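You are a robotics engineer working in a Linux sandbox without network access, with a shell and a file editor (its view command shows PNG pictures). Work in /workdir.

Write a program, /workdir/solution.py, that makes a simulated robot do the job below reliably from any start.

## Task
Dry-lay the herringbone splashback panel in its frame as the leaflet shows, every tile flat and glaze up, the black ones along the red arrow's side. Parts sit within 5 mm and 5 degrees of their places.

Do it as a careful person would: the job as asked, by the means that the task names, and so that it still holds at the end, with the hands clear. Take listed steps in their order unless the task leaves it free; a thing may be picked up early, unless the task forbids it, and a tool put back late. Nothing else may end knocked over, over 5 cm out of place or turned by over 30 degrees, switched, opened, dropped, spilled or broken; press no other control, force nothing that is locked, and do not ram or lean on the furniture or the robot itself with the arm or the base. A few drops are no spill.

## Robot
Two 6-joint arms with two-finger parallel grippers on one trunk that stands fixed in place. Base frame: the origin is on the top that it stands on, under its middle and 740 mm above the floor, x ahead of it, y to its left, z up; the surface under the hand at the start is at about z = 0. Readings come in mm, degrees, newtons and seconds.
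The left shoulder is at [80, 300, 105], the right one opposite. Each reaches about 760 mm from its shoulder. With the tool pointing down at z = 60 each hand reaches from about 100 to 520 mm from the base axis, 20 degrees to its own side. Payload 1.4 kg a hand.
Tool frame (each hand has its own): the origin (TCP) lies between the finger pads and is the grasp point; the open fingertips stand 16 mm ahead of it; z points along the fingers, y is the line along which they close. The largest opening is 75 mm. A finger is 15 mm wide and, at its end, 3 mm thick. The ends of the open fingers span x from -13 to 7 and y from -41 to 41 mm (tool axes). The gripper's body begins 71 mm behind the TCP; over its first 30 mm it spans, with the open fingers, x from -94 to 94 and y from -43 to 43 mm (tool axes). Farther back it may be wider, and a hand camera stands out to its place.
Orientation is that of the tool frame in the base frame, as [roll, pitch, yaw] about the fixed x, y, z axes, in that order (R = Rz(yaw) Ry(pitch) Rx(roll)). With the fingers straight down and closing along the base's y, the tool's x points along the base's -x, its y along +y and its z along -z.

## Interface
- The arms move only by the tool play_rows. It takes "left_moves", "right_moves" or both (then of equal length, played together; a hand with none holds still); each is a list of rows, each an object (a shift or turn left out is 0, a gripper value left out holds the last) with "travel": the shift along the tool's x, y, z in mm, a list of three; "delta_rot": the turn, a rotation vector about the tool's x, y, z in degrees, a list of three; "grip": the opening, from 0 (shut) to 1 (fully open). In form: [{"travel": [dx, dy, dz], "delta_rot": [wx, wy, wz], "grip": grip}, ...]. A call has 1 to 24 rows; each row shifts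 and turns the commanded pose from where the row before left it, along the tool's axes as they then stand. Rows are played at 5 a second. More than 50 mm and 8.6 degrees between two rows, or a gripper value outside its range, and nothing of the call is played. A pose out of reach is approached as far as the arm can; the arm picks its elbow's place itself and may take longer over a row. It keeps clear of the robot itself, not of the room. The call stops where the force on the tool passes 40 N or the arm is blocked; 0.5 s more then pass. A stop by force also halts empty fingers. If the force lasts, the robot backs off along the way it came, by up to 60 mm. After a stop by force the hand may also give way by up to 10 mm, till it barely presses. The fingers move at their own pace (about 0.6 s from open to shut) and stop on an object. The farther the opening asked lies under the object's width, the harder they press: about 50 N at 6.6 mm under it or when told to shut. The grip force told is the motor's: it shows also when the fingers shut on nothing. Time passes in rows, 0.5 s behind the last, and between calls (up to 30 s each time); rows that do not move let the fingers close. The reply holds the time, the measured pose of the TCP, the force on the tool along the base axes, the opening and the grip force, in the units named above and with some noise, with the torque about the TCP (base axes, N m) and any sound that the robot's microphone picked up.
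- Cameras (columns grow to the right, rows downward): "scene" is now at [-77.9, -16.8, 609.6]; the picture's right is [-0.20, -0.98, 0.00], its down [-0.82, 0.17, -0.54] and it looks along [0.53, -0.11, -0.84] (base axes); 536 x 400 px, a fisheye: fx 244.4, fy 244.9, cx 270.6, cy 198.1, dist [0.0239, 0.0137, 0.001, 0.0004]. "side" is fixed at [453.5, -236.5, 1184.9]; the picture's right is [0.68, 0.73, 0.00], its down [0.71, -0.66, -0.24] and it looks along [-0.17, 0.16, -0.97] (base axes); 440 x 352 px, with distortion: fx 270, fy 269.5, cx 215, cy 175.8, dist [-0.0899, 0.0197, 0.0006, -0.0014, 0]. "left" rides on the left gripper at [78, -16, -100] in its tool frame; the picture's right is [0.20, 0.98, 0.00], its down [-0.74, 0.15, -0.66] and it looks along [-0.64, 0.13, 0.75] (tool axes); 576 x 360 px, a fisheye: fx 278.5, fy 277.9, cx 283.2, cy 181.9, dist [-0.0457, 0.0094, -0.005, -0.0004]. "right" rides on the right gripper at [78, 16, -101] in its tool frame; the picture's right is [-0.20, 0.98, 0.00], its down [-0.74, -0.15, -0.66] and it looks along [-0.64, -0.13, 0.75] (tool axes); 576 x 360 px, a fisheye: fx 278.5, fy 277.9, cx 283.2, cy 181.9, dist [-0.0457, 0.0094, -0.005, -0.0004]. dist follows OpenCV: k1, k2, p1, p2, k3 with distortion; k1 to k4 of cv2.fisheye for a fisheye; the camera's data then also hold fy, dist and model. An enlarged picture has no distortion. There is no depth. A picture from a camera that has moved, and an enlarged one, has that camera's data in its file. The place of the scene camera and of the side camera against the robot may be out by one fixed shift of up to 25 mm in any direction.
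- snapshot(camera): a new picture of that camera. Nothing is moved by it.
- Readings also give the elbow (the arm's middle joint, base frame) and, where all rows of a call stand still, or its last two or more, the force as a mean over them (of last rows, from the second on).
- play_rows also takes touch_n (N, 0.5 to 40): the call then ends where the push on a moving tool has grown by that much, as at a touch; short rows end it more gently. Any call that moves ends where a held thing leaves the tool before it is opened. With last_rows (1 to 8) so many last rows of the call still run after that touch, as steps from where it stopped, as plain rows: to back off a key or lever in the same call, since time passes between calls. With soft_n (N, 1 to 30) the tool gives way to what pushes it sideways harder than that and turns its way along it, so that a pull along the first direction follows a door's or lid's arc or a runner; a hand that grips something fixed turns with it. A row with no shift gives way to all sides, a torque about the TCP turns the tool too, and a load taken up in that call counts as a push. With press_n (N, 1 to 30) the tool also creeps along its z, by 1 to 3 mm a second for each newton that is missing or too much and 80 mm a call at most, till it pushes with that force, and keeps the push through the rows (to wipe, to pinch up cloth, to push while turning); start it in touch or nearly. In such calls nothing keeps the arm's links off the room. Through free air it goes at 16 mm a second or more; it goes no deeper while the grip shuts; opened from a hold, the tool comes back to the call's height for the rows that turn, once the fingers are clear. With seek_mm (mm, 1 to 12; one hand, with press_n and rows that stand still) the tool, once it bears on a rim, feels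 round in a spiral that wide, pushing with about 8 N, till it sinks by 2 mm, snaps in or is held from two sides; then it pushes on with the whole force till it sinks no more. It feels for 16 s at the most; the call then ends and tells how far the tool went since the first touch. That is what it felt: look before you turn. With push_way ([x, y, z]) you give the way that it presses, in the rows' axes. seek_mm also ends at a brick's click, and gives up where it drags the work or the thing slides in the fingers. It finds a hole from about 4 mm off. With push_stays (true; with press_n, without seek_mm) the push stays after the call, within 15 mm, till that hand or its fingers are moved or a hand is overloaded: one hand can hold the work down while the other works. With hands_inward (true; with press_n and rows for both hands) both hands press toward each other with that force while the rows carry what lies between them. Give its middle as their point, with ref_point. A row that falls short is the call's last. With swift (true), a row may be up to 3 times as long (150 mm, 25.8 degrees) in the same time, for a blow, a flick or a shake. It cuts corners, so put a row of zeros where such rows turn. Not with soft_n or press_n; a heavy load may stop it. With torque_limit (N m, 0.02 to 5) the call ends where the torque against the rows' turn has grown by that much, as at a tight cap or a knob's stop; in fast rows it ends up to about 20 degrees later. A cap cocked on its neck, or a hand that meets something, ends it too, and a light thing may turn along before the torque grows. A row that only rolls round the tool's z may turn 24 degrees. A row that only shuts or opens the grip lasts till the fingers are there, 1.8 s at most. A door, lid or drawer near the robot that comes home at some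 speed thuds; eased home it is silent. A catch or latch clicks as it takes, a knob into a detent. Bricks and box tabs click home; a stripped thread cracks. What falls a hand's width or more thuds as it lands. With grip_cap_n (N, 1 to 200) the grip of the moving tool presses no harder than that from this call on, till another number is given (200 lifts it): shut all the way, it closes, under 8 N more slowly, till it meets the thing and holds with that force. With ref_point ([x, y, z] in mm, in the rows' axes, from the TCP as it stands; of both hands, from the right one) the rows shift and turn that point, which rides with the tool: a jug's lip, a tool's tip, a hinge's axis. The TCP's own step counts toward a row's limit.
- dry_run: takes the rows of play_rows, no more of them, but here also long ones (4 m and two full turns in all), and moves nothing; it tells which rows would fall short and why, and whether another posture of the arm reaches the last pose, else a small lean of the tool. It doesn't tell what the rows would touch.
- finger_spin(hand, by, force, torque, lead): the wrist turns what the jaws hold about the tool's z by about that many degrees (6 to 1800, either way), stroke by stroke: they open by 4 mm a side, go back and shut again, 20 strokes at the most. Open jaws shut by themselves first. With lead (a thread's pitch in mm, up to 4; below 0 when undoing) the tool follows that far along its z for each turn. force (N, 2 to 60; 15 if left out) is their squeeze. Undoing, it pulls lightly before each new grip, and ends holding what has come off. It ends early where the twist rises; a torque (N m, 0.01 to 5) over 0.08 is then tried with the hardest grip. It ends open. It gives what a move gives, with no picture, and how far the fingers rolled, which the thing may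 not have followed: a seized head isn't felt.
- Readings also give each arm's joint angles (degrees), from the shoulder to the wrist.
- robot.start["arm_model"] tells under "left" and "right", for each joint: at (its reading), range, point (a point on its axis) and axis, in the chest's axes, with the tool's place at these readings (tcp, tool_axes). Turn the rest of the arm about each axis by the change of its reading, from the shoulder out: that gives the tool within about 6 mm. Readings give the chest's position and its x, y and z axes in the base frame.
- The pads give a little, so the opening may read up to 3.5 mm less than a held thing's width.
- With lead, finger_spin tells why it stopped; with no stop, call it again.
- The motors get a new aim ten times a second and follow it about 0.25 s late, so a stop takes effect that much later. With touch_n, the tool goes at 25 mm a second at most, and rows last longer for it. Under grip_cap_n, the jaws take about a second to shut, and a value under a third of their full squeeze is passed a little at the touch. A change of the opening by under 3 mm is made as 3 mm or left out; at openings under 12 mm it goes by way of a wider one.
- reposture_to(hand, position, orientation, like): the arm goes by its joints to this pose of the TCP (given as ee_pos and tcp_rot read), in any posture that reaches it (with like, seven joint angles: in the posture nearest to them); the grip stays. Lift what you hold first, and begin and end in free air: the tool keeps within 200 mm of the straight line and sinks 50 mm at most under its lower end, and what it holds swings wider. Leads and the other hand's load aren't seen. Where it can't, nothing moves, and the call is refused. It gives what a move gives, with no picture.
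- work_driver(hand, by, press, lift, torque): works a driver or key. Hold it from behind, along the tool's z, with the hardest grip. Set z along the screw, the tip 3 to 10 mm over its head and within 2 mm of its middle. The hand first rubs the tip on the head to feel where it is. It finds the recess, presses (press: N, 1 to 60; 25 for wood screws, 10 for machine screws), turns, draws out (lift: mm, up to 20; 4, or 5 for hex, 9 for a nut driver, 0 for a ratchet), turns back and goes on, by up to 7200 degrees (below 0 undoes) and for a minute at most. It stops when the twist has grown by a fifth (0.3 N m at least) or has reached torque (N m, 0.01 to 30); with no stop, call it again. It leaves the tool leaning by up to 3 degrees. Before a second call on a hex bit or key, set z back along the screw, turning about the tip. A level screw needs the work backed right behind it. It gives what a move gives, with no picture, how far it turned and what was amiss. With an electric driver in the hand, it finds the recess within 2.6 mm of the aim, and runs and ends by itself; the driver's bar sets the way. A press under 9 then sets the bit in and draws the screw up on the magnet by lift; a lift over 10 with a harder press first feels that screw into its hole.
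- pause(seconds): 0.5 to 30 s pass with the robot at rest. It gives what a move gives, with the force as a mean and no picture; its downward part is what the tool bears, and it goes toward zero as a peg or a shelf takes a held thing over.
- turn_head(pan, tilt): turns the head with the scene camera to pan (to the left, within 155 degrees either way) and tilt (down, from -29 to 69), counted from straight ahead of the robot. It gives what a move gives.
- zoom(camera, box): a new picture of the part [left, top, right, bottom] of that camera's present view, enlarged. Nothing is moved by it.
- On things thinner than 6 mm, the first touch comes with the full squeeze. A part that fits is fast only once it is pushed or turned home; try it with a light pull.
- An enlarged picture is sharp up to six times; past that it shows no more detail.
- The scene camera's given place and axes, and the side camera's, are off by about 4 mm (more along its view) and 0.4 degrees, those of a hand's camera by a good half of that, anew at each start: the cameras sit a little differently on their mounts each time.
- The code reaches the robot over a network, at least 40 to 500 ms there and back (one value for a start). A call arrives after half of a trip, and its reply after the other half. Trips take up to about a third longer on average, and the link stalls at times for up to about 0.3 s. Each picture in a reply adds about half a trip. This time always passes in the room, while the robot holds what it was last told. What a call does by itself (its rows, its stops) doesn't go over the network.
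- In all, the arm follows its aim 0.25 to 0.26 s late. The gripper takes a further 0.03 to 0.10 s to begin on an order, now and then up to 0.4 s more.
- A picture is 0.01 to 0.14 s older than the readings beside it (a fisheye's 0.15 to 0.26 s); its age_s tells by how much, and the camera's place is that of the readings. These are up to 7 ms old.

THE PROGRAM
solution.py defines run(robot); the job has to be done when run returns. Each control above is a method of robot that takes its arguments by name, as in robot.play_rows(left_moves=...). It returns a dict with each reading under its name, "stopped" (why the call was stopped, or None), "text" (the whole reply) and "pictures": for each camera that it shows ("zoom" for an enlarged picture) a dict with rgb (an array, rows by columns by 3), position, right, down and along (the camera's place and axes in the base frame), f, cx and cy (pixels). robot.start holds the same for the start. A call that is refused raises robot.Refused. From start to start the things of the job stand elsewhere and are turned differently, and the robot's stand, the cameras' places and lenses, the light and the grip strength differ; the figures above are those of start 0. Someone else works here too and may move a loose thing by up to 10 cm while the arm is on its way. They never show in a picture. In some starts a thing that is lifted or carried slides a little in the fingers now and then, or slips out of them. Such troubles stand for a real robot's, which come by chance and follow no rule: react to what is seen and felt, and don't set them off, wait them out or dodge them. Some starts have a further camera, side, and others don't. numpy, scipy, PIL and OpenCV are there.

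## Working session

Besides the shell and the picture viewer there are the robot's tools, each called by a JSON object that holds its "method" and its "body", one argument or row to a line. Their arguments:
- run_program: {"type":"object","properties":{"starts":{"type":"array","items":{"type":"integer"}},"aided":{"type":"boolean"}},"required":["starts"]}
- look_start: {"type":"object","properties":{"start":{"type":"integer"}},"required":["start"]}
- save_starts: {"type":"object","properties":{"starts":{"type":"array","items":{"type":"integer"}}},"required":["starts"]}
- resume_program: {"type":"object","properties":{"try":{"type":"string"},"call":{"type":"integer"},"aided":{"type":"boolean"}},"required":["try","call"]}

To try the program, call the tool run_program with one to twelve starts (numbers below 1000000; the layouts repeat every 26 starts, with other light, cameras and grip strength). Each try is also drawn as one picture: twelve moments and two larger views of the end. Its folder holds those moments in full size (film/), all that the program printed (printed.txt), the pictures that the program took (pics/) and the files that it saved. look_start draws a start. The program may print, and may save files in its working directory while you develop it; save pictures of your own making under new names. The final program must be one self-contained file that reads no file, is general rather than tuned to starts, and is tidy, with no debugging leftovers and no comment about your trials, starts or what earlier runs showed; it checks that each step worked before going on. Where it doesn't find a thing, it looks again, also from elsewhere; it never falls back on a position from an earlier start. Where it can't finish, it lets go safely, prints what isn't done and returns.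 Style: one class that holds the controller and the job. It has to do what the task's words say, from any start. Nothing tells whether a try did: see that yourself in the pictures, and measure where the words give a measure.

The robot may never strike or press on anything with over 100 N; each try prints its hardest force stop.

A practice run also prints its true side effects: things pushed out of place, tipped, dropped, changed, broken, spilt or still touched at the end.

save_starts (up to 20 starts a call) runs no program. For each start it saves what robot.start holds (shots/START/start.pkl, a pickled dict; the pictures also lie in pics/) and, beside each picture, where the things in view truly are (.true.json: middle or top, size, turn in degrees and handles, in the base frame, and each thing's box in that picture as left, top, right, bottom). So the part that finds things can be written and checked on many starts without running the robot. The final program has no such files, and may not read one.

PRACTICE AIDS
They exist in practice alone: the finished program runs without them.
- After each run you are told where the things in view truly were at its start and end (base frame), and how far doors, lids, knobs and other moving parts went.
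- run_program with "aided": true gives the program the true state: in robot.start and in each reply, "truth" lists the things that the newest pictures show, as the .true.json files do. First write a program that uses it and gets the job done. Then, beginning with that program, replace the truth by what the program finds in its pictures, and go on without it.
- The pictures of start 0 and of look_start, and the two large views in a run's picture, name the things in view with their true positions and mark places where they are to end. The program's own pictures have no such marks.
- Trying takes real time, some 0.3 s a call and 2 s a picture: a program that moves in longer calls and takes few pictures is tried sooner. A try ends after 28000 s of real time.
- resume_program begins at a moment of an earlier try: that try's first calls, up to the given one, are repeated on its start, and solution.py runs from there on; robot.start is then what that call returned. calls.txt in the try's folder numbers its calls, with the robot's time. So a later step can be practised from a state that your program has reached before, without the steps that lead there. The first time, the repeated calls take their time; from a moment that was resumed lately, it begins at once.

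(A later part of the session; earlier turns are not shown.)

```bash
cd /workdir && cat src/d*.py
```

```text
    # ---------------------------------------------------------------- the map of the bench

    @staticmethod
    def footprint(tile, pose=None, margin=0.0):
        length, width, _ = TILE[tile.kind]
        return rectangle(tile.pose if pose is None else pose, length + 2 * margin, width + 2 * margin)

    def frame_footprint(self):
        return rectangle(self.frame.pose, *(2 * (OPENING + BATTEN)))

    def battens(self):
        return [rectangle(self.frame.pose @ shift(*(low + high)[:2] / 2), *(high - low)[:2]) for low, high in self.solids('frame')]

    def feet(self):
        """The outlines of the robot's feet on the bench."""
        return [rectangle(shift(*arm.base[:2]), 70, 195) for arm in self.arms] + [rectangle(shift(*MAST[0]), 90, 90)]

    def obstacles(self, but):
        """The outline and the top of everything that lies on the bench, but for one tile."""
        return [(outline, BATTEN_TOP) for outline in self.battens()] + [(outline, 5.0) for outline in self.feet()] + [
            (self.footprint(tile), self.footprint(tile)[:, 2].max() + TILE[tile.kind][2]) for tile in self.tiles if tile is not but]

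    def survey(self):
        """Looks the bench over with the scene camera, both arms out of the way."""
        swing = next(self.park_swings)
        for arm in self.arms:
            self.park(arm, swing)
        views = [self.scene_view([x, y, 0]) for x in (30, 450) for y in (-480, 0, 480)]
        if self.frame is None:
            self.find_frame(views)
        plan = self.from_above(views, MAP_LOW, MAP_HIGH, 12)
        self.map_bench(plan)
        self.map_tiles(views, plan)

    def find_frame(self, views):
        """Finds the frame and its arrow; the frame's known size also sets the scene camera's height and tilt right."""
        plan = self.from_above(views, MAP_LOW, MAP_HIGH, BATTEN_TOP)
        for _, x, y, yaw in self.match(plan, 2 * OPENING, range(0, 180, 5), plan.thing, plan.wood, (-40, -2), (3, 19), 100)[:3]:
            view = self.scene_view([x, y, 0], 100)
            frame = Record(kind='frame', pose=flat(x, y, yaw), spread=spread(20, 0.01, 0.002, 4))
            result = self.fit(view, view.pose, np.diag(spread(0.1, 14, 0.5, 0.01) ** 2), [frame], (14, 10, 7, 4, 2.5, 2))
            correction = result.camera @ inverse(view.pose)
            view.pose, pose = result.camera, result.poses[0]
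            near = self.from_above([view], pose[:2, 3] - 230, pose[:2, 3] + 230, BATTEN_TOP)
            ends = [pose, pose @ turn('z', 180)]
            reds = [self.share(near, near.red, end @ shift(OPENING[0] + BATTEN / 2, 0), BATTEN, 40) for end in ends]
            if result.support[0] > 0.4 and max(reds) > 0.04 + 2 * min(reds):
                frame.pose, frame.spread = ends[int(np.argmax(reds))], FIXED
                self.frame, self.scene_correction = frame, correction @ self.scene_correction
                for other in views:
                    other.pose = correction @ other.pose
                return
        raise RuntimeError('the frame with its red arrow was not found')

    def map_bench(self, plan):
        """Notes where the bench top is, where it is bare, and how far each spot is from the standing leaflet."""
        wood = cv2.morphologyEx(np.uint8(plan.wood > 0.5), cv2.MORPH_OPEN, np.ones((15, 15), np.uint8))
        count, labels, stats, middles = cv2.connectedComponentsWithStats(wood)
        pieces = [i for i in range(1, count) if stats[i, cv2.CC_STAT_AREA] > 1500
                  and np.linalg.norm(MAP_LOW + 2 * middles[i, ::-1] - self.frame.pose[:2, 3]) < 800]
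        spots = cv2.findNonZero(np.uint8(np.isin(labels, pieces)))
        top = cv2.fillConvexPoly(np.zeros_like(wood), cv2.convexHull(spots), 1)
        things = cv2.morphologyEx(np.uint8(plan.thing > 0.5), cv2.MORPH_CLOSE, np.ones((3, 3), np.uint8)) & top
        cv2.fillConvexPoly(things, np.int32(self.cells(self.frame_footprint())[::-1]).T, 0)
        outlines = cv2.findContours(things, cv2.RETR_EXTERNAL, cv2.CHAIN_APPROX_SIMPLE)[0]
        square = np.uint8(self.stencil((84, 84), yaw_of(self.frame.pose), -99, 0) > 0)
        large = cv2.morphologyEx(cv2.drawContours(things, outlines, -1, 1, -1), cv2.MORPH_OPEN, square)
        # The leaflet stands behind the frame; of what it covers in the picture, only its foot is seen in its true place.
        spots = transform(inverse(self.frame.pose), np.pad(MAP_LOW + 2 * np.argwhere(large), ((0, 0), (0, 1))))
        spots = spots[spots[:, 0] > OPENING[0]]
        beside = np.ones_like(large)
        if len(spots):
            foot = spots[spots[:, 0] < spots[:, 0].min() + 40] + [8, 0, 0]
            cells = self.cells(transform(self.frame.pose, np.vstack([foot, foot + [200, 0, 0]])))
            cv2.fillConvexPoly(beside, cv2.convexHull(np.int32(cells[::-1]).T), 0)
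        self.bench = Record(top=top > 0, bare=plan.wood > 0.5, leaflet=large > 0, to_leaflet=2 * cv2.distanceTransform(beside, cv2.DIST_L2, 5))

    def map_tiles(self, views, plan, confirmed=()):
        """Drops loose tiles from the map that are gone, and adds those that show up."""
        self.tiles = [tile for tile in self.tiles if tile.pose[2, 3] > 3 or among(tile, confirmed)
                      or self.share(plan, plan.wood, tile.pose, *np.subtract(TILE[tile.kind][:2], 8)) < 0.55]
        places = []
        for kinds, period in ((('green', 'white'), 180), (('blue',), 90), (('black',), 180)):
            found = self.match(plan, TILE[kinds[0]][:2], range(0, period, 10), plan.thing, plan.wood)
            places += [(score, kind, flat(x, y, yaw)) for score, x, y, yaw in found if score > 0.45 for kind in kinds]
        settled = [self.footprint(tile) for tile in self.tiles if tile.spread is PERCHED] + [self.footprint(tile) for tile in confirmed]
        for score, kind, pose in sorted(places, key=lambda place: -place[0]):
            tile = Record(kind=kind, pose=pose, spread=spread(8, 0.005, 0.005, 6), slot=None)
            core = self.footprint(tile, margin=-7)
            # The small tiles are told by their shape alone, where that is clear: glare may take all of their colour.
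            plain = score > {'black': 0.8, 'blue': 0.92}.get(kind, 1)
            if (any(gap(core, outline) < 0 for outline in [self.frame_footprint()] + settled)
                    or any(gap(self.footprint(tile, margin=-10), outline) < -12 for outline in self.feet())
                    or self.bench.to_leaflet[self.cells(pose[:3, 3])] < 8 or not (plain or self.has_colour(plan, kind, pose))
                    or self.share(plan, plan.seen, pose, *np.add(TILE[kind][:2], 14)) < 0.86):
                continue
            view = max(views, key=lambda view: self.in_sight(view, self.pixels(view, core)).sum()
                       - np.abs(self.pixels(view, pose[:3, 3]) / len(view.rgb) - 0.5).max())
            result = self.fit(view, view.pose, np.diag(spread(0.002, 4, 0.0005, 0.0005) ** 2), [tile], (8, 5, 3, 2))
            if result.support[0] < (0.4 if plain else 0.6) or result.sides[0] < (2 if plain else 3 if kind == 'black' else 4):
                continue
            tile.pose, tile.spread = result.poses[0], LOOSE
            settled.append(self.footprint(tile))
            known = [other for other in self.tiles
                     if other.spread is LOOSE and gap(self.footprint(other), self.footprint(tile, margin=-7)) < 0]
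            same = next((other for other in known if other.kind in (kind, 'green' if kind == 'white' else kind)), None)
            self.tiles = [other for other in self.tiles if other is same or not among(other, known)]
            if same is None:
                self.tiles.append(tile)
            elif self.misplacement(same, tile.pose) > 7:
                same.pose = min(self.alike_poses(kind, tile.pose), key=lambda alike: abs(wrapped(yaw_of(alike) - yaw_of(same.pose))))

    @staticmethod
    def alike_poses(kind, pose):
        """The poses in which a tile looks the same."""
        return [pose @ turn('z', yaw) for yaw in range(0, 360, 90 if kind == 'blue' else 180)]

    def misplacement(self, tile, pose):
        """How far the tile's worst corner is from lying at this pose, seen from above."""
        return min(np.linalg.norm((self.footprint(tile) - self.footprint(tile, alike))[:, :2], axis=1).max()
                   for alike in self.alike_poses(tile.kind, pose))

    def loose_tiles(self, kind):
        return [tile for tile in self.tiles if tile.kind == kind and tile.slot is None]

    def forget(self, tile):
        self.tiles = [other for other in self.tiles if other is not tile]
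        if tile.slot is not None:
            tile.slot.tile, tile.slot = None, None

    def lose(self, arm, tile):
        """Takes a tile off the map; this arm is to look for it."""
        self.forget(tile)
        arm.lost = tile

    @staticmethod
    def stray(kind, pose):
        """A tile that is not on the map, but may lie about here."""
        return Record(kind=kind, pose=pose, spread=LOOSE, slot=None)

    def without_things(self, cells, but=None):
        """These cells of the map, less those that the frame, the tiles and the robot take up."""
        cells = np.uint8(cells)
        for outline in [self.frame_footprint()] + [outline for outline, _ in self.obstacles(but)]:
            cv2.fillConvexPoly(cells, np.int32(self.cells(outline)[::-1]).T, 0)
        return cells

    def resting(self, tile, pose):
        """The pose in which a tile comes to rest at this place, on whatever lies there."""
        level = flat(*pose[:2, 3], yaw_of(pose))
        length, width, _ = TILE[tile.kind]
        spots = np.array(list(itertools.product(np.linspace(-1, 1, 21) * (length / 2 - 2), np.linspace(-1, 1, 11) * (width / 2 - 2), [1])))
        points, heights = transform(level, spots)[:, :2], np.zeros(len(spots))
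        for outline, top in self.obstacles(tile) + [(self.frame_footprint(), BOARD)]:
            if gap(outline, self.footprint(tile, level)) < 0:
                heights = np.maximum(heights, [top * (cv2.pointPolygonTest(np.float32(outline[:, :2]), point, False) > 0) for point in points])
        along, across, z = linprog([0, 0, 1], -spots, -heights, bounds=(None, None)).x
        return level @ shift(0, 0, z) @ turn('y', -math.degrees(math.atan(along))) @ turn('x', math.degrees(math.atan(across)))

    def search(self, kind):
        """Looks for such a tile with the hands: where the map does not explain the bench, where one fell, and in the frame."""
        visits = np.zeros(self.bench.top.shape, int)
        cells = MAP_LOW + 2 * np.indices(visits.shape).transpose(1, 2, 0)
        while not self.loose_tiles(kind):
            unclear = self.without_things(self.bench.top & ~self.bench.bare & ~self.bench.leaflet)
            unclear = cv2.GaussianBlur(np.float32(cv2.erode(unclear, np.ones((7, 7)))), (0, 0), 12)
            cell = np.unravel_index(np.argmax((unclear > 0.06) * (3 + unclear / 2 - visits)), visits.shape)
            if unclear[cell] <= 0.06 or visits[cell] >= 3:
                break
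            stations = self.stations(cells[cell], 100)[visits[cell]:]
            visits += np.linalg.norm(cells - cells[cell], axis=-1) < 70
            if stations:
                self.attempt('search', lambda: self.look_from(*stations[0]))
        halves = [self.stray(kind, self.frame.pose @ shift(0, side * OPENING[1] / 2)) for side in (1, -1)]
        for tile in self.fallen[::-1] + halves:
            if tile.kind == kind and not self.loose_tiles(kind):
                arm = min(self.arms, key=lambda arm: math.dist(arm.base[:2], tile.pose[:2, 3]))
                arm.lost = self.stray(kind, tile.pose)
                self.find_lost(arm)

    # ---------------------------------------------------------------- looking with a hand

    def take_turn(self, arm):
        """Clears the way for this arm and, the first time, gets to know it."""
        self.park(self.arms[1 - arm.index])
        self.rise(arm)
        if not arm.calibrated:
            self.calibrate(arm)

    def calibrate(self, arm):
        """Measures the camera against the fingertips, and the arm's error against the things on the bench."""
        marks = [tile.pose[:3, 3] for tile in self.tiles] + list(self.frame_footprint()) * 2
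        stations = [self.about_base(arm, swing, radius, 85) for swing in range(-100, 101, 20) for radius in (240, 320, 400)]
        stations = sorted((tool for tool in stations if self.within_reach(arm, tool, 2)), key=lambda tool: -sum(
            math.exp(-(np.linalg.norm(mark[:2] - tool[:2, 3]) / 130) ** 2) for mark in marks))
        earlier, looks = None, 0
        for number, tool in enumerate(stations[:9]):
            self.travel(arm, tool, FULL_OPENING)
            if arm.lens is arm.mount:
                place = self.find_fingertips(arm)
                if place is not None and earlier is not None and np.linalg.norm(place - earlier) < 0.8:
                    arm.lens = make_pose(arm.mount[:3, :3], place)
                earlier = place
            if arm.lens is not arm.mount or number > 5:
                looks += self.look(arm).trusted
            if looks >= 2:
                break
        arm.calibrated = True

    def look_from(self, arm, tool):
        self.take_turn(arm)
        self.travel(arm, tool, FULL_OPENING)
        return self.look(arm, explore=230)

    def viewpoints(self, arm, point, height):
        """Poses at this height from which the hand's camera sees a point of the bench past the fingers."""
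        outward = math.degrees(math.atan2(point[1] - arm.base[1], point[0] - arm.base[0]))
        tools = [flat(*point[:2], yaw, height) @ shift(x - 4 * lean, y) @ turn('y', 180 - lean) for lean in (0, 20, 35)
                 for yaw in (yaw_of(arm.reading), outward) for x, y in ((60, 0), (30, 80), (30, -80), (-50, 0))]
        return [tool for tool in tools if self.within_reach(arm, tool, 8)]

    def stations(self, point, height):
        """The viewpoints of both arms, as (arm, pose), those of the nearer arm first."""
        arms = sorted(self.arms, key=lambda arm: math.dist(arm.base[:2], point[:2]))
        return [(arm, tool) for arm in arms for tool in self.viewpoints(arm, point, height)]

    def lock(self, arm, view, things):
        """Fits a hand's picture to the map; where much of the map disagrees, also as if the arm's error had been misjudged."""
        to_pose = self.error_map(arm, arm.reading)
        resting = np.array([thing is not arm.held for thing in things])

        def fit(doubt, *settings):
            result = self.fit(view, view.tool, to_pose @ doubt @ to_pose.T, things, *settings)
            strayed = np.array([math.dist(pose[:2, 3], thing.pose[:2, 3]) for thing, pose in zip(things, result.poses)])
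            result.scores = resting * result.agreeing / (1 + (strayed / 11) ** 4)
            result.score, result.doubt = result.scores.sum(), doubt
            result.trusted = result.score > max(24, 0.45 * result.points[resting].sum())
            result.doubtful = not result.trusted and result.points[resting].sum() > 60
            return result

        best = first = fit(arm.doubt)
        if first.score < 0.7 * first.points[resting].sum() or not arm.calibrated:
            for start in self.starts(view, things):
                other = fit(arm.doubt + ARM_DOUBT / 2, (10, 7, 4, 2.5, 1.5, 1.2), start)
                witnesses = other.scores > np.maximum(0.6 * other.points, 15)
                if other.trusted and other.score > max(best.score, 1.15 * first.score + 10) and witnesses[0] + witnesses.sum() > 1:
                    best = other
        arm.doubt = best.doubt
        return best

    def starts(self, view, things):
        """Changes of the tool's estimate that would make a mapped thing meet a like thing in the picture."""
        middle = view.tool[:2, 3]
        plan = self.from_above([view], middle - 260, middle + 260, 14)
        starts = []
        for thing in sorted(things, key=lambda thing: (thing is not self.frame) * math.dist(thing.pose[:2, 3], middle)):
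            yaws = yaw_of(thing.pose) + np.arange(-6, 7, 3)
            if thing is self.frame:
                places = self.match(plan, 2 * OPENING, yaws, plan.thing, plan.wood, (-20, -2), (3, 19))
            elif thing.spread is LOOSE and len(starts) < 4:
                places = [place for place in self.match(plan, TILE[thing.kind][:2], yaws, plan.thing, plan.wood) if place[0] > 0.4]
            else:
                continue
            starts += [change_between(view.tool, thing.pose @ inverse(flat(x, y, yaw)) @ view.tool)
                       for _, x, y, yaw in places if math.dist(thing.pose[:2, 3], (x, y)) < 55][:1]
        return starts

    def look(self, arm, focus=None, explore=0):
        """Takes a picture with the hand and brings the arm's error and the poses of the things in it up to date.

        The result tells whether the picture could be trusted, which tiles were clear in it, and how much of the focus's outline agrees.
        """
        view = self.hand_view(arm)
        if arm.held is not None:
            arm.held.pose = view.tool @ arm.grasp
        things = [self.frame] + [tile for tile in self.tiles if np.linalg.norm(tile.pose[:2, 3] - view.tool[:2, 3]) < 230]
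        result = self.lock(arm, view, things)
        result.view, result.focus, result.focus_support, result.focus_hidden, result.clear = view, 0.0, 0.0, False, []
        if result.trusted:
            self.learn_error(arm, result.change, result.covariance)
            view.pose = result.camera
        confirmed = []
        for index, (thing, pose, support, pinned) in enumerate(zip(things, result.poses, result.support, result.pinned)):
            if thing is arm.held:
                self.update_hold(arm, arm.lens @ inverse(result.camera) @ pose, support)
            elif result.trusted and thing is not self.frame:
                credible = thing is focus or support * pinned * result.shown[index] > 0.45 or not self.leaves_place(thing, pose)
                if credible and support > 0.4 and pinned > 0.2:
                    thing.pose = pose
                if credible and min(support, 1.5 * pinned) > 0.7:
                    result.clear.append(thing)
                if thing.spread is LOOSE and support > 0.6 and result.sides[index] > 2:
                    confirmed.append(thing)
            if thing is focus:
                result.focus_hidden = result.points[index] < 30
                if result.trusted or thing is arm.held:
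                    result.focus, result.focus_support, result.focus_doubt = min(support, 1.5 * pinned), support, result.doubts[index]
        if explore:
            if arm.held is not None:
                self.cover(view, transform(arm.held.pose, CUBE * np.add(TILE[arm.held.kind], 4) / 2 + 7 * UP))
            self.explore(view, explore, confirmed)
        return result

    def leaves_place(self, tile, pose):
        """Whether this pose takes a laid tile well away from its place, which only a clear sight of it may do."""
        return tile.spread is LAID and math.dist(pose[:2, 3], (self.frame.pose @ tile.slot.aim)[:2, 3]) > 3 and self.misplacement(tile, pose) > 1.5

    def update_hold(self, arm, hold, support):
        """Takes over how the tile is seen to sit in the fingers; a larger change only where no other edges are near it."""
        outline = self.footprint(arm.held)
        if support > 0.35 and size_of(change_between(arm.grasp, hold)) < 3:
            arm.hold = hold
        elif support > 0.5 and all(top < outline[:, 2].min() - 5 or gap(outline, other) > 6 for other, top in self.obstacles(arm.held)):
            arm.hold = arm.grasp = hold
        arm.held.pose = self.true_pose(arm) @ arm.hold

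    def explore(self, view, reach, confirmed):
        """Maps what a hand's picture shows within this reach of the fingers."""
        low = np.clip(2 * np.floor((view.pose[:2, 3] + 0.6 * view.pose[2, 3] * view.pose[:2, 2] - reach) / 2), MAP_LOW, MAP_HIGH - 2 * reach)
        plan = self.from_above([view], low, low + 2 * reach, 12)
        self.map_tiles([view], plan, confirmed)
        row, column = self.cells(low)
        patch = np.s_[row:row + reach, column:column + reach]
        self.bench.bare[patch] = np.where(plan.seen, plan.wood > 0.5, self.bench.bare[patch])

    def fallen_in(self, view, tile):
        """The pose near its last known one at which this picture shows a lost tile, lying on whatever it fell on; or None."""
        eye, height, size = view.pose[:3, 3], TILE[tile.kind][2], np.multiply(GLAZE[tile.kind][:2], 2)

        def top_in_picture(kind, pose):
            return np.float32(self.pixels(view, rectangle(pose, *TILE[kind])))

        guesses, fits = [], []
        for z in (14, 30):
            plan = self.from_above([view], tile.pose[:2, 3] - 160, tile.pose[:2, 3] + 160, z)
            inside = plan.black if tile.kind == 'black' else plan.thing * (1 - plan.edge)
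            for _, x, y, yaw in self.match(plan, size, range(0, 180, 6), inside, plan.edge, (-99, -5), (-2, 2), 12)[:14]:
                pose = flat(x, y, yaw)
                for _ in range(3):
                    top = self.resting(tile, pose)[2, 3] + height
                    pose = flat(*(eye + ([x, y, z] - eye) * (top - eye[2]) / (z - eye[2]))[:2], yaw)
                guesses.append(pose)
        for pose in [tile.pose] + guesses:
            guess = Record(kind=tile.kind, pose=self.resting(tile, pose), spread=spread(6, 3, 4, 5))
            plan = self.from_above([view], pose[:2, 3] - 60, pose[:2, 3] + 60, guess.pose[2, 3] + height)
            if self.share(plan, getattr(plan, tile.kind), pose, *(size - 8)) < 0.3:
                continue
            result = self.fit(view, view.pose, np.diag(FIXED ** 2), [guess], (10, 7, 4, 2.5, 1.5))
            outline = top_in_picture(tile.kind, result.poses[0])
            known = any(cv2.intersectConvexConvex(outline, top_in_picture(other.kind, other.pose))[0] > 0.55 * cv2.contourArea(outline)
                        for other in self.tiles if other.kind == tile.kind)
            # A gap in the panel looks much like a white tile, but has an open side.
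            closed = result.pinned[0] > 0.62 and result.sides[0] == 4 if tile.kind == 'white' else result.pinned[0] > 0.45
            borne = abs(result.poses[0][2, 3] - self.resting(tile, result.poses[0])[2, 3]) < 6
            if closed and borne and not known and result.shown[0] > 0.55 and result.support[0] > 0.65:
                fits.append((result.support[0] * result.shown[0], result.poses[0]))
        return max(fits, key=lambda entry: entry[0])[1] if fits else None
```

```bash
cd /workdir && cat src/e*.py
```

```text
    # ---------------------------------------------------------------- planning

    @staticmethod
    def fingertips_at(pose, lean, roll=0):
        """The tool pose that puts the lowest point of the fingertips at this pose's origin."""
        corner = TIP_HALF_LENGTH * np.clip(lean * math.cos(math.radians(roll)) / 10, -1, 1)
        return pose @ turn('y', 180 - lean) @ turn('z', roll) @ shift(-corner, 0, -TIP_AHEAD)

    def grip(self, kind, lean):
        """The tool's pose in the axes of the tile that it grips: a shallow grip, so that the fingers clear the neighbours."""
        return self.fingertips_at(shift(0, 0, TILE[kind][2] - GRIP_DEPTH[kind] - abs(lean) / 40), lean)

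    def strain(self, arm, tool, lean, opening):
        """The cost of working at this pose, infinite where the arm cannot come down to it."""
        if not (self.within_reach(arm, tool, 1, opening) and self.within_reach(arm, self.raised(arm, tool, HOVER), 0, opening)):
            return math.inf
        _, _, elbow, _, tilt, roll = np.abs(np.degrees(self.posture(arm, tool).angles))
        return abs(lean) * (1 if lean > 0 else 1.5) + 0.9 * max(0, 58 - elbow) + 0.3 * max(0, roll - 95) + 0.1 * tilt

    def reluctance(self, pose, key):
        """The cost of trying again at a place where a step has failed, the more so with the same arm and lean."""
        return sum(50 + 50 * (key == failed) for place, failed in self.setbacks if math.dist(place[:2, 3], pose[:2, 3]) < 15)

    def ways(self, kind, poses, keys=None):
        """For each arm and lean that can serve a tile at one of these (cost, pose): the least cost and its pose."""
        ways = {}
        for key in keys or itertools.product((0, 1), LEANS):
            arm, lean = self.arms[key[0]], key[1]
            for extra, pose in poses:
                if math.dist(pose[:2, 3], arm.base[:2]) < 660:
                    cost = extra + self.strain(arm, pose @ self.grip(kind, lean), lean, TILE[kind][1] + 12) + self.reluctance(pose, key)
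                    if cost < ways.get(key, (math.inf,))[0]:
                        ways[key] = cost, pose
        return ways

    def finger_room(self, tile, pose):
        """The free width beside a tile at this pose, on its left and on its right, where the fingertips come down."""
        _, width, height = TILE[tile.kind]
        rooms = []
        for side in (1, -1):
            tip = transform(pose, [0, side * width / 2, height - GRIP_DEPTH[tile.kind] - 1.5])
            near = [outline for outline, top in self.obstacles(tile)
                    if top > tip[2] and np.linalg.norm(outline[:, :2] - tip[:2], axis=1).min() < 200]
            rooms.append(next((room for room in (17, 14, 11, 9, 7.5) if all(
                gap(rectangle(pose @ shift(1, side * (width + room) / 2), 28, room), outline) > 0 for outline in near)), 0))
        return rooms

    def ways_to_take(self, tile, pose=None):
        poses = [(min(self.finger_room(tile, alike)), alike) for alike in self.alike_poses(tile.kind, tile.pose if pose is None else pose)]
        return self.ways(tile.kind, [(4 * max(0, 14 - room), alike) for room, alike in poses if room])

    def ways_to_lay(self, slot):
        poses = self.alike_poses(slot.kind, self.frame.pose @ slot.aim)
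        ways = self.ways(slot.kind, [(2 * self.release_height(None, slot.kind, pose, self.grip(slot.kind, 0)), pose) for pose in poses])
        # At a strong lean the camera only grazes the panel.
        return {key: (cost + 10 * max(0, key[1] - 20) - self.reluctance(pose, None), pose) for key, (cost, pose) in ways.items()}

    def release_height(self, tile, kind, pose, tool_in_tile):
        """How far above this pose a tile has to be let go so that the opening fingers stay above what is beside it."""
        height = 0.0
        for side in (1, -1):
            corners = [[x, side * (TILE[kind][1] + TIP_THICKNESS) / 2, TIP_AHEAD] for x in (-TIP_HALF_LENGTH, TIP_HALF_LENGTH)]
            tips = transform(pose @ tool_in_tile, corners)
            swept = rectangle(flat(*tips.mean(0)[:2], yaw_of(pose)) @ shift(0, 2.5 * side), 28, 8)
            height = max([height] + [top + 0.9 - tips[:, 2].min() for outline, top in self.obstacles(tile) if gap(swept, outline) < 0])
        return height

    def free_spots(self, tile):
        """Poses at which this tile could lie on the bare bench with room for the fingers."""
        free = self.without_things(self.bench.bare & self.bench.top, tile)
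        room = 2 * cv2.distanceTransform(cv2.medianBlur(free, 7), cv2.DIST_L2, 5)
        length, width, _ = TILE[tile.kind]
        spine = np.linspace(-1, 1, 5)[:, None] * [(length - width) / 2, 0, 0]
        middles = MAP_LOW + 24 * np.argwhere(room[::12, ::12] > width / 2 + 17)
        poses = (flat(x, y, yaw) for x, y in middles for yaw in range(0, 90 if tile.kind == 'blue' else 180, 30))
        return [pose for pose in poses if room[self.cells(transform(pose, spine))].min() > width / 2 + 17]

    def plan_relay(self, tile, takes, lays, target):
        """The best spot to put a tile down so that it can be taken again in a way that reaches its place."""
        givers = sorted(takes, key=lambda key: takes[key][0])
        givers = [key for key in givers if sum(other[0] == key[0] for other in givers[:givers.index(key)]) < 2]
        bases = [self.arms[index].base[:2] for index in {key[0] for key in lays}]

        def detour(pose):
            reach = [min(math.dist(pose[:2, 3], base) for base in group) for group in (bases, [self.arms[key[0]].base[:2] for key in givers])]
            return 0.03 * (math.dist(pose[:2, 3], tile.pose[:2, 3]) + math.dist(pose[:2, 3], target[:2, 3])) \
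                + sum(0.25 * max(0, radius - 400) + 0.25 * max(0, 220 - radius) for radius in reach)

        plans = []
        for spot in sorted(self.free_spots(tile), key=detour)[:400]:
            poses = [(0, pose) for pose in self.alike_poses(tile.kind, spot)]
            puts = self.ways(tile.kind, poses, givers)
            if puts and self.misplacement(tile, spot) > 25:
                onward = min([cost + lays[key][0] for key, (cost, _) in self.ways(tile.kind, poses, list(lays)).items()] or [300])
                plans += [(takes[key][0] + cost + onward + detour(spot), key, pose) for key, (cost, pose) in puts.items()]
            if sum(plan[0] < 300 for plan in plans) > 12:
                break
        return min(plans, key=lambda plan: plan[0], default=None)

    def plan_touch(self, tile, point, way, normal=None):
        """How to draw the shut fingers along a way from a point of a tile (all in its axes): cost, arm, tool pose; or None.

        Only upright fingers take a tile along by pressing on it. Behind the side with a given normal they may also lean,
        and with the hand turned on its side they reach farthest.
        """
        manners = [(0, 0, aside) for aside in (0, 45, -45, 90, -90)]
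        if normal is not None:
            manners += [(lean, roll, aside) for lean in (12, 24, 34, 42, 48, 54) for roll in (0, 90, -90) for aside in (0, 20, -20)]
        outlines = [outline for outline, top in self.obstacles(tile) if top > tile.pose[2, 3] + 2]
        size, plans = np.array(TILE[tile.kind]), []
        for arm, (lean, roll, aside) in itertools.product(self.arms, manners):
            x, y, _ = point - transform(inverse(tile.pose), arm.base)
            tip = flat(*point[:2], math.degrees(math.atan2(y, x)) + aside, size[2] - 5.5 if lean > 45 else point[2])
            tool = self.fingertips_at(tip, lean, roll)
            if normal is not None:
                low = transform(tool, SHUT_FINGERS)
                low = low[low[:, 2] < size[2] + 1]
                facing = low[(np.abs(np.cross(normal, low)[:, 2]) < np.abs(np.cross(normal, UP)) @ size / 2 + 5)]
                back = shift(*way / (way @ normal) * (4 + ((point - facing) @ normal).max(initial=0)))
                tool, low = back @ tool, cv2.convexHull(np.float32(transform(tile.pose @ back, low)[:, :2]))[:, 0]
            cost = self.strain(arm, tile.pose @ tool, lean, 0)
            if (cost < min([plan[0] for plan in plans] + [math.inf]) and self.within_reach(arm, tile.pose @ shift(*way) @ tool, 0, 0)
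                    and (normal is None or all(gap(low, outline) > 2.5 for outline in outlines))):
                plans.append((cost, arm, tool))
        return plans[-1] if plans else None

    @staticmethod
    def pushed(tile, point, way):
        """Where a tile ends up if this point of it is moved along this way (both in its axes)."""
        pose, gyration = np.eye(4), math.hypot(*TILE[tile.kind][:2]) / 2.3
        for _ in range(8):
            lever = np.cross(UP, pose[:3, :3] @ point)
            angle = lever @ way / 8 / (gyration ** 2 + lever @ lever)
            pose = moved(pose, np.r_[way / 8 - angle * lever, angle * UP])
        return tile.pose @ pose

    def shortfall(self, pose):
        """How far a tile lies beyond the circle within which a hand can grip it however it is turned."""
        return min(math.dist(pose[:2, 3], arm.base[:2]) for arm in self.arms) - 485

    def slides(self, tile, point, direction):
        """Where a tile gets to if it is pushed on and on at this point: length of the way, pose, number of tiles met."""
        outlines = [(outline, min(6.0, gap(self.footprint(tile), outline)) - 1) for outline, top in self.obstacles(tile)
                    if top > tile.pose[2, 3] + 2]
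        to_leaflet = min(16, self.bench.to_leaflet[self.cells(self.footprint(tile))].min() - 3)
        for length in (20, 40, 60, 80, 100):
            goal = self.pushed(tile, point, length * direction)
            outline = self.footprint(tile, goal)
            met = [other for other, least in outlines if gap(outline, other) < least]
            if (self.bench.to_leaflet[self.cells(outline)].min() < to_leaflet or any(np.ptp(other, axis=0).max() > 120 for other in met)
                    or not self.bench.top[self.cells(self.footprint(tile, goal, 15))].all()):
                return
            yield length, goal, len(met)

    def plan_drag(self, tile):
        """How to shift a tile that no hand can grip where it lies: to where one can, or else nearer."""
        length, width, height = TILE[tile.kind]
        touches = [(height * UP, angle, None) for angle in range(0, 360, 30)]
        for angle, part, slant in itertools.product((0, 90, 180, 270), (0, 0.55, -0.55), (0, 15, -15, 30, -30)):
            point = turn('z', angle)[:3, :3] @ [-1, part, 1] * [length / 2, width / 2, 2.5]
            touches.append((point, angle + slant, -turn('z', angle)[:3, 0]))
        plans, now = [], self.shortfall(tile.pose)
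        for point, angle, normal in touches:
            direction, touch, bumps, before = turn('z', angle)[:3, 0], None, 0, 150 + max(now, 0)
            for distance, goal, met in self.slides(tile, point, direction):
                left = self.shortfall(goal)
                if left > max(now, -20) or (touch := touch or self.plan_touch(tile, point, 50 * direction, normal)) is None:
                    break
                takes = [cost for cost, _ in self.ways_to_take(tile, goal).values()]
                cost, bumps = min(takes + [150 + max(left, 0)]), bumps + met
                # A tile tends to stop short, so the pose one step back counts too.
                if takes or now > 0 and left < now - 12:
                    key = touch[1].index, angle, normal is None
                    effort = 0.4 * touch[0] + 0.4 * abs(wrapped(angle, 90)) + 0.1 * distance + 15 * bumps + 15 * (normal is None) + self.reluctance(tile.pose, key)
                    plans.append(Record(cost=150 + (cost + before) / 2 + effort, action='drag', tile=tile, key=key, tool=touch[2],
                                        way=distance * direction, goal=goal, pressing=normal is None))
                before = cost
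        return min(plans, key=lambda plan: plan.cost, default=None)

    def plan(self, slot):
        """The next thing to do for a place in the frame: lay a tile there, or first bring one within reach."""
        lays = self.ways_to_lay(slot)
        if not lays:
            raise RuntimeError('the place is out of reach')
        target = self.frame.pose @ slot.aim
        tiles = self.loose_tiles(slot.kind)
        tiles = [tile for tile in tiles if tile.pose[2, 3] > 3] or tiles
        takes = [self.ways_to_take(tile) for tile in tiles]
        plans = [Record(cost=ways[key][0] + lays[key][0] + 0.02 * math.dist(tile.pose[:2, 3], target[:2, 3]),
                        action='lay', tile=tile, key=key, start=ways[key][1], goal=lays[key][1])
                 for tile, ways in zip(tiles, takes) for key in ways if key in lays]
        easiest = [min([cost for cost, _ in ways.values()] + [999]) for ways in takes]
        for least, tile, ways in sorted(zip(easiest, tiles, takes), key=lambda entry: entry[0]):
            if any(plan.cost < (100 if plan.action == 'lay' else 300) for plan in plans):
                break
            if ways and (relay := self.plan_relay(tile, ways, lays, target)) is not None:
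                cost, key, goal = relay
                plans.append(Record(cost=cost + 60, action='relay', tile=tile, key=key, start=ways[key][1], goal=goal))
            if least > 110 and (drag := self.plan_drag(tile)) is not None:
                plans.append(drag)
        return min(plans, key=lambda plan: plan.cost, default=None)
```

```bash
cd /workdir && cat src/f*.py
```

```text
    # ---------------------------------------------------------------- handling a tile

    def approach(self, arm, tile, tool_in_tile, opening):
        """Brings the hand above a tile and makes sure that the tile is where the map has it; shut fingers may hide it."""
        mapped, count = tile.pose, len(self.tiles)
        self.take_turn(arm)
        self.travel(arm, self.raised(arm, tile.pose @ tool_in_tile, HOVER), opening)
        result = self.look(arm, tile, explore=150 if tile.slot is None else 0)
        there = result.focus > 0.5 or result.focus_support > 0.7 if opening else result.focus_support > 0.35 or result.focus_hidden
        if not among(tile, self.tiles) or not there and self.misplacement(tile, mapped) < 5:
            self.forget(tile)
            if len(self.tiles) < count:
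                arm.lost = tile
        if not among(tile, self.tiles) or self.misplacement(tile, mapped) > 20:
            raise RuntimeError(f'the {tile.kind} tile is not where it was')
        if self.misplacement(tile, mapped) > 5:
            self.move_to(arm, self.raised(arm, tile.pose @ tool_in_tile, 22))
            self.look(arm, tile)

    def pick(self, arm, tile, pose, lean):
        """Grips a tile, seen as lying at this one of its alike poses, and lifts it."""
        width = TILE[tile.kind][1]
        tile.pose, grip = pose, self.grip(tile.kind, lean)
        self.approach(arm, tile, grip, width + 12)
        rooms = self.finger_room(tile, tile.pose)
        if not min(rooms) or not self.within_reach(arm, tile.pose @ grip, -2, width + 12):
            raise RuntimeError(f'the {tile.kind} tile cannot be gripped as planned')
        left, right = ((room - 5) / 2 for room in rooms)
        grip = shift(0, (left - right) / 2) @ grip
        above = shift(0, 0, GRIP_DEPTH[tile.kind] + 7)
        self.move_to(arm, shift(0, 0, 3) @ above @ tile.pose @ grip, 12, width + left + right)
        if min(rooms) < 12:
            self.look(arm, tile)
        self.settle(arm, above @ tile.pose @ grip, np.clip(min(left, right) - 1, 0.8, 2.5), 3)
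        self.settle(arm, shift(0, 0, 0.6) @ tile.pose @ grip, 2.5, 1.6, lead=5)
        for _ in range(3):
            self.look(arm, tile)
            before = arm.reading
            arrived = self.settle(arm, tile.pose @ grip, 2.5, 1.1, lead=6)
            if size_of(change_between(before, arm.reading)) < 3.5:
                break
        if not arrived and change_between(self.true_pose(arm), tile.pose @ grip)[2] < -1.8:
            if tile.spread is PERCHED:
                self.lose(arm, tile)
            raise RuntimeError(f'the fingers did not get down beside the {tile.kind} tile')
        self.set_opening(arm, 0)
        if abs(arm.width - width + 0.5) > 4:
            self.set_opening(arm, width + left + right)
            self.lose(arm, tile)
            raise RuntimeError(f'the fingers did not close on the {tile.kind} tile')
        cv2.fillConvexPoly(self.bench.bare.view(np.uint8), np.int32(self.cells(self.footprint(tile, margin=10))[::-1]).T, 1)
        arm.held, arm.hold, tile.spread = tile, inverse(self.true_pose(arm)) @ tile.pose, HELD
        arm.hold[1, 3] = 0
        arm.grasp = arm.hold
        self.move_by(arm, [0, 0, 16, 0, 0, 0], 6)
        if self.look(arm, tile).focus < 0.35:
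            print(f'The {tile.kind} tile in the fingers is hard to see.')
        self.rise(arm)

    def release(self, arm, by):
        """Opens the fingers by so much, and lifts the hand clear."""
        self.relax(arm)
        self.set_opening(arm, TILE[self.let_go(arm).kind][1] + by)
        self.move_by(arm, [0, 0, 26, 0, 0, 0], 6.5)

    def put_down(self, arm, spot):
        """Sets the held tile on the bare bench."""
        tile = arm.held
        self.travel(arm, self.raised(arm, spot @ inverse(arm.hold), HOVER))
        self.look(arm, tile, explore=150)
        if any(gap(self.footprint(tile, spot), outline) < 6 for outline, _ in self.obstacles(tile)):
            raise RuntimeError('the spot for the tile is taken')
        self.move_to(arm, shift(0, 0, 8) @ spot @ inverse(arm.hold), 10)
        self.settle(arm, shift(0, 0, -1) @ spot @ inverse(arm.hold), 4, 1.5, lead=6, tries=3)
        self.release(arm, 14)
        tile.pose, tile.spread = flat(*tile.pose[:2, 3], yaw_of(tile.pose)), LOOSE
        if self.look(arm, tile).focus < 0.4:
            self.lose(arm, tile)
        self.rise(arm)

    def drag(self, arm, tile, tool_in_tile, way, pressing):
        """Sets the shut fingers on a tile or behind it, and draws them along a way (in the tile's axes) as far as they go."""
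        self.approach(arm, tile, tool_in_tile, 0)
        start, length = tile.pose @ tool_in_tile, np.linalg.norm(way)
        direction = tile.pose[:3, :3] @ way / length * [1, 1, 0]
        # The farther out, the softer the arm, and the farther its command has to lead.
        lead = 4 + math.dist(start[:2, 3], arm.base[:2]) ** 2 / 11000
        above = shift(0, 0, 4 if pressing else TILE[tile.kind][2] + 3)
        self.move_to(arm, shift(0, 0, 5) @ above @ start, 12)
        self.settle(arm, above @ start, 2, 2, lead)
        if pressing:
            self.move_by(arm, [0, 0, change_between(self.true_pose(arm), start)[2] - lead, 0, 0, 0], 4)
        else:
            self.settle(arm, start, 3, 2, lead / 2, 3)
        first, first_command, sent = self.true_pose(arm), arm.command, 0.0
        while sent < length + 2 * lead + 8:
            gone = change_between(first, self.true_pose(arm))[:3]
            if gone @ direction > length + 9 * (not pressing):
                break
            astray = (gone - direction * (gone @ direction)) * [1, 1, not pressing] * ramp(length, 8, 14)
            step = max(2.0 + length / 20, min(15.0, length + 4 - sent))
            sent += step
            if not self.move_by(arm, np.r_[direction * step - np.clip(0.5 * astray, -4, 4), 0, 0, 0], 4):
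                break
        gone = change_between(first, self.true_pose(arm))[:3]
        self.move_by(arm, np.r_[-0.85 * (change_between(first_command, arm.command)[:3] - gone)[:2], 0, 0, 0, 0], 6)
        self.move_by(arm, [0, 0, 32 + change_between(arm.command, arm.reading)[2], 0, 0, 0], 9)
        tile.pose = self.pushed(tile, transform(tool_in_tile, TIP_AHEAD * UP), way * np.clip(gone @ direction / length, 0, 2))

    # ---------------------------------------------------------------- laying a tile in the frame

    def plan_entry(self, tile, aim):
        """How a tile gets to its aim: it comes down a little aside, clear of its neighbours, and then slides up to them.

        Gives the aim, centred if it lies between two tiles; the shift aside; the least room there; whether that is over a batten.
        """
        def room(outlines, axis):
            own = self.footprint(tile, aim)
            low, high = -99.0, 99.0
            for outline in outlines:
                if min(own[:, 1 - axis].max() - outline[:, 1 - axis].min(), outline[:, 1 - axis].max() - own[:, 1 - axis].min()) > 7:
                    if outline[:, axis].mean() > own[:, axis].mean():
                        high = min(high, outline[:, axis].min() - own[:, axis].max())
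                    else:
                        low = max(low, outline[:, axis].max() - own[:, axis].min())
            return low, high

        to_frame = inverse(self.frame.pose)
        tiles = [transform(to_frame, self.footprint(other)) for other in self.tiles if other.slot is not None and other is not tile]
        battens = [transform(to_frame, outline) for outline in self.battens()]
        aside, least, over_batten = np.zeros(2), 4.5, np.zeros(2, bool)
        for axis in (0, 1):
            low, high = room(tiles + battens, axis)
            if high - low < 9:
                low, high = room(tiles, axis)
                over_batten[axis] = high - low >= 9
            if high - low < 9:
                aim = shift(*np.eye(2)[axis] * (low + high) / 2) @ aim
                least = min(least, (high - low) / 2)
            else:
                aside[axis] = np.clip(0, low + 4.5, high - 4.5)
        return Record(aim=aim, aside=aside, least=least, over_batten=over_batten)

    def guide(self, arm, goal, sideways, up, lead=8.0):
        """Brings the held tile to a pose in the frame's axes by eye; gives the change that it still misses by, in those axes."""
        for _ in range(3):
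            self.settle(arm, self.frame.pose @ goal @ inverse(arm.hold), sideways, up, lead)
            before = self.true_pose(arm) @ arm.hold
            if not self.look(arm, arm.held).trusted:
                raise RuntimeError('the frame is not where it was')
            if size_of(change_between(before, arm.held.pose)) < 1.5 * sideways:
                break
        self.settle(arm, self.frame.pose @ goal @ inverse(arm.hold), sideways, up, lead, tries=4)
        return change_between(inverse(self.frame.pose) @ self.true_pose(arm) @ arm.hold, goal)

    def lay(self, arm, slot, pose):
        """Lays the held tile in its place, which is this one of the place's alike poses."""
        tile, aim = arm.held, inverse(self.frame.pose) @ pose

        def tool_for(goal, height):
            return self.frame.pose @ shift(0, 0, height) @ goal @ inverse(arm.hold)

        self.travel(arm, self.raised(arm, tool_for(shift(*self.plan_entry(tile, aim).aside) @ aim, 0), HOVER - BOARD))
        for attempt in range(4):
            if not self.look(arm, tile).trusted:
                raise RuntimeError('the frame is not where it was')
            if not self.within_reach(arm, tool_for(aim, 6), -2, arm.width):
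                raise RuntimeError('the tile has turned in the fingers')
            entry = self.plan_entry(tile, aim)
            start, inward = shift(*entry.aside) @ entry.aim, -np.sign(entry.aside) * (np.abs(entry.aside) > 1)
            goal = shift(*inward * np.where(entry.over_batten, 1.3, 0.3)) @ entry.aim
            release = self.release_height(tile, tile.kind, self.frame.pose @ entry.aim, inverse(arm.hold))
            slide = max(release + 1.2, BATTEN_TOP - BOARD + 2.2 if entry.over_batten.any() else 3)
            self.move_to(arm, tool_for(start, TILE['black'][2] + 5), 10)
            if entry.least < 4:
                self.guide(arm, shift(0, 0, 16) @ start, 1.0, 2)
                self.settle(arm, tool_for(start, 13.5), 0.8, 1.3)
            elif attempt:
                self.guide(arm, shift(0, 0, 19) @ start, 1.5, 2)
            else:
                self.settle(arm, tool_for(start, 19), 2, 2.5)
            self.settle(arm, tool_for(start, slide), 2.2, 1.3, lead=6, tries=4)
            self.guide(arm, shift(0, 0, slide) @ goal, 1.3, 1.6, lead=11 if entry.over_batten.any() else 7)
            self.settle(arm, tool_for(goal, release - 0.5), 1.8, 1.2, lead=6, tries=4)
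            miss = change_between(inverse(self.frame.pose) @ self.true_pose(arm) @ arm.hold, shift(0, 0, release) @ entry.aim)
            if (np.where(inward, miss[:2] * inward, np.abs(miss[:2])) < 2 + attempt).all() and miss[2] > -2.2 - attempt / 2:
                break
            self.relax(arm)
            self.move_by(arm, [0, 0, 24, 0, 0, 0], 6)
        else:
            arm.lost = self.stray(slot.kind, pose)
            raise RuntimeError(f'the {tile.kind} tile does not go into its place')
        self.release(arm, 9)
        tile.pose = flat(*tile.pose[:2, 3], yaw_of(tile.pose), BOARD)
        tile.slot, slot.tile, slot.nudges = slot, tile, 0
        self.inspect(arm, tile)

    def inspect(self, arm, tile):
        """Looks at a tile that was let go, from two places if need be, and notes how it lies."""
        tile.spread = ASKEW if tile.kind != 'black' else LOOSE if tile.slot is None else LAID
        result = self.look(arm, tile)
        if result.focus < 0.6 or self.sticks_up(tile) > (0.8 if tile.kind == 'blue' else 2):
            if result.focus < 0.4 and tile.slot is not None:
                tile.pose = self.frame.pose @ tile.slot.aim
            elif result.focus > 0.4 and tile.spread is ASKEW:
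                tile.spread = 2 * result.focus_doubt
            self.rise(arm)
            here = self.true_pose(arm)
            stations = [tool for tool in self.viewpoints(arm, tile.pose[:3, 3], HOVER + 24) if math.dist(tool[:2, 3], here[:2, 3]) > 40]
            self.travel(arm, (stations + [here])[0])
            if max(result.focus, self.look(arm, tile).focus) < 0.4:
                self.lose(arm, tile)
        # A tile that does not lie flat rests on another tile or, less high, on a batten.
        highest = max(transform(inverse(self.frame.pose), self.footprint(tile)), key=lambda corner: corner[2])
        if self.sticks_up(tile) < (3.2 if (np.abs(highest[:2]) > OPENING - 4).any() else 6):
            eye, top = (self.true_pose(arm) @ arm.lens)[:3, 3], transform(tile.pose, 12 * UP)
            middle = eye + (top - eye) * (self.floor_under(tile) + 12 - eye[2]) / (top[2] - eye[2])
            tile.pose, tile.spread = flat(*middle[:2], yaw_of(tile.pose), middle[2] - 12), LOOSE if tile.slot is None else LAID
        else:
            tile.spread = PERCHED
        self.rise(arm)

    def floor_under(self, tile):
        return BOARD * (np.abs(transform(inverse(self.frame.pose), tile.pose[:3, 3])[:2]) < OPENING).all()

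    def sticks_up(self, tile):
        """How far the highest corner of a tile is off the bench or the frame's board."""
        return self.footprint(tile)[:, 2].max() - self.floor_under(tile)

    def nudge(self, tile, goal):
        """Draws a laid tile to this pose with the shut fingers."""
        way = (inverse(tile.pose) @ goal)[:3, 3] * [1, 1, 0]
        plan = self.plan_touch(tile, TILE[tile.kind][2] * UP, way)
        if plan is None:
            raise RuntimeError(f'the {tile.kind} tile cannot be reached')
        self.drag(plan[1], tile, plan[2], way, True)
        tile.pose = flat(*tile.pose[:2, 3], yaw_of(tile.pose), BOARD)
        self.inspect(plan[1], tile)

    def correct(self, slot):
        """Draws a tile that lies off its place there, and one that rests on an edge toward its low side."""
        tile = slot.tile
        goal = self.frame.pose @ slot.place
        slot.nudges += 1
        if (self.misplacement(tile, goal) > 16 or slot.nudges > (2 if tile.spread is PERCHED else 4)) and self.ways_to_take(tile):
            slot.tile, tile.slot, tile.spread = None, None, PERCHED if tile.spread is PERCHED else LOOSE
            return
        if tilt_of(tile.pose) > 1:
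            downhill = tile.pose[:2, 2] / np.linalg.norm(tile.pose[:2, 2])
            goal = shift(*downhill * max(1.0, 3 - change_between(tile.pose, goal)[:2] @ downhill)) @ goal
        self.nudge(tile, make_pose(tile.pose[:3, :3], [*goal[:2, 3], tile.pose[2, 3]]))

    # ---------------------------------------------------------------- the job

    def make_room(self, slot):
        """Draws a neighbour aside if a place between two laid tiles has become too narrow; tells whether it did."""
        wanted = Record(kind=slot.kind, pose=self.frame.pose @ slot.aim)
        if self.plan_entry(wanted, slot.aim).least > 0.7 or slot.widened >= 2:
            return False
        slot.widened += 1
        near = [tile for tile in self.tiles if tile.slot is not None and gap(self.footprint(tile), self.footprint(wanted)) < 3
                and abs((inverse(wanted.pose) @ tile.pose)[0, 3]) < 40]
        tile = min(near, key=lambda tile: gap(self.footprint(tile), self.footprint(wanted)) - (tile.slot.place[1, 3] < slot.place[1, 3]))
        away = self.frame.pose[:2, 1] * np.sign(tile.slot.place[1, 3] - slot.place[1, 3])
        self.nudge(tile, shift(*2.5 * away) @ tile.pose)
        return True

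    def find_lost(self, arm):
        """Looks for a tile round the place where it was lost."""
        tile, arm.lost = arm.lost, None
        known = self.loose_tiles(tile.kind)
        for station in self.viewpoints(arm, tile.pose[:3, 3], 110)[:5]:
            result = self.look_from(arm, station)
            if any(math.dist(found.pose[:2, 3], tile.pose[:2, 3]) < 150 and not among(found, known) for found in self.loose_tiles(tile.kind)):
                return
            if not result.doubtful and (pose := self.fallen_in(result.view, tile)) is not None:
                tile.pose = pose
                self.tiles.append(tile)
                self.inspect(arm, tile)
                return

    def recover(self):
        """Lifts both hands, sets down what they still hold, and looks for what they have lost."""
        for arm in self.arms:
            self.rise(arm)
            if arm.held is not None:
                tile = arm.held
                spots = [pose for spot in self.free_spots(tile) for pose in self.alike_poses(tile.kind, spot)
                         if math.dist(spot[:2, 3], arm.base[:2]) < 620]
                spots.sort(key=lambda spot: size_of(change_between(tile.pose, spot)))
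                self.put_down(arm, next((spot for spot in spots if self.strain(arm, spot @ inverse(arm.hold), 0, FULL_OPENING) < 20),
                                        self.resting(tile, self.true_pose(arm) @ arm.hold)))
            if arm.lost is not None:
                self.find_lost(arm)

    def is_done(self, slot):
        """Whether the place's tile lies flat and well within the tolerance."""
        if slot.tile is None or slot.tile.spread is not LAID:
            return False
        pose = inverse(self.frame.pose) @ slot.tile.pose
        return math.dist(pose[:2, 3], (slot.place + slot.aim)[:2, 3] / 2) < 3.5 and abs(wrapped(yaw_of(pose), 90)) < 3.5

    def work_on(self, slot):
        """Does the next thing that this place needs."""
        self.recover()
        if slot.tile is None and not self.loose_tiles(slot.kind):
            self.survey()
            self.search(slot.kind)
        for tile in self.loose_tiles(slot.kind):
            if slot.tile is None and slot.nudges < 3 and self.misplacement(tile, self.frame.pose @ slot.place) < 8:
                tile.slot, slot.tile, tile.spread = slot, tile, LAID if tile.spread is LOOSE else tile.spread
                return
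        if slot.tile is not None:
            self.correct(slot)
        elif not self.make_room(slot):
            self.fetch(slot)

    def fetch(self, slot):
        """Lays a tile in this place, or brings one a step nearer to that."""
        plan = self.plan(slot)
        if plan is None:
            for tile in self.loose_tiles(slot.kind):
                self.forget(tile)
            raise RuntimeError(f'no {slot.kind} tile is within reach')
        # A step counts as a setback until it has worked; a drag that has worked leaves its setback behind.
        arm = self.arms[plan.key[0]]
        self.setbacks.append((plan.tile.pose, plan.key))
        if plan.action == 'drag':
            self.drag(arm, plan.tile, plan.tool, plan.way, plan.pressing)
            self.lose(arm, plan.tile)
            return
        self.pick(arm, plan.tile, plan.start, plan.key[1])
        self.setbacks[-1] = plan.goal, plan.key
        if plan.action == 'relay':
            self.put_down(arm, plan.goal)
        else:
            self.lay(arm, slot, plan.goal)
        self.setbacks.pop()

    @staticmethod
    def attempt(label, step):
        try:
            step()
        except Exception as trouble:
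            print(f'{label}: {trouble}')
            return False
        return True

    def lay_panel(self):
        """Works through the places in the leaflet's order; tells whether each got its tile."""
        for slot in self.slots:
            while not self.is_done(slot) and slot.steps < STEPS_PER_PLACE:
                slot.steps += 1
                self.attempt(slot.name, lambda: self.work_on(slot))
            if slot.tile is None:
                return False
        return True

    def check_panel(self):
        """Looks the whole panel over with the hands, and more closely at each tile whose outline is not clearly where it should be."""
        unchecked = [slot.tile for slot in self.slots]
        while unchecked:
            tile = unchecked.pop()
            arm, station = self.stations(tile.pose[:3, 3], 90)[0]
            clear = self.look_from(arm, station).clear
            unchecked = [other for other in unchecked if not among(other, clear)]
            if not among(tile, clear):
                self.inspect(arm, tile)

    def stand_back(self):
        self.recover()
        for arm in self.arms:
            self.park(arm)

    def set_down_here(self, arm):
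        """Lowers what the hand holds onto whatever lies under it, and lets go."""
        self.settle(arm, self.resting(arm.held, self.true_pose(arm) @ arm.hold) @ inverse(arm.hold), 5, 2, lead=6)
        self.release(arm, 14)

    def run(self):
        self.take_readings(self.robot.turn_head(pan=0, tilt=69))
        self.scene_pose = self.camera_pose(self.robot.snapshot(camera='scene')['pictures']['scene'])
        self.finish()

    def finish(self):
        for _ in range(3):
            if not self.lay_panel() or self.attempt('last look', self.check_panel) and all(map(self.is_done, self.slots)):
                break
        for _ in range(3):
            if self.attempt('standing back', self.stand_back):
                break
            for arm in self.arms:
                if arm.held is not None:
                    self.attempt('letting go', lambda: self.set_down_here(arm))
        undone = [slot.name for slot in self.slots if not self.is_done(slot)]
        print('Not done: ' + ', '.join(undone) if undone else 'The panel is laid.')


def run(robot):
    Tiler(robot).run()
```

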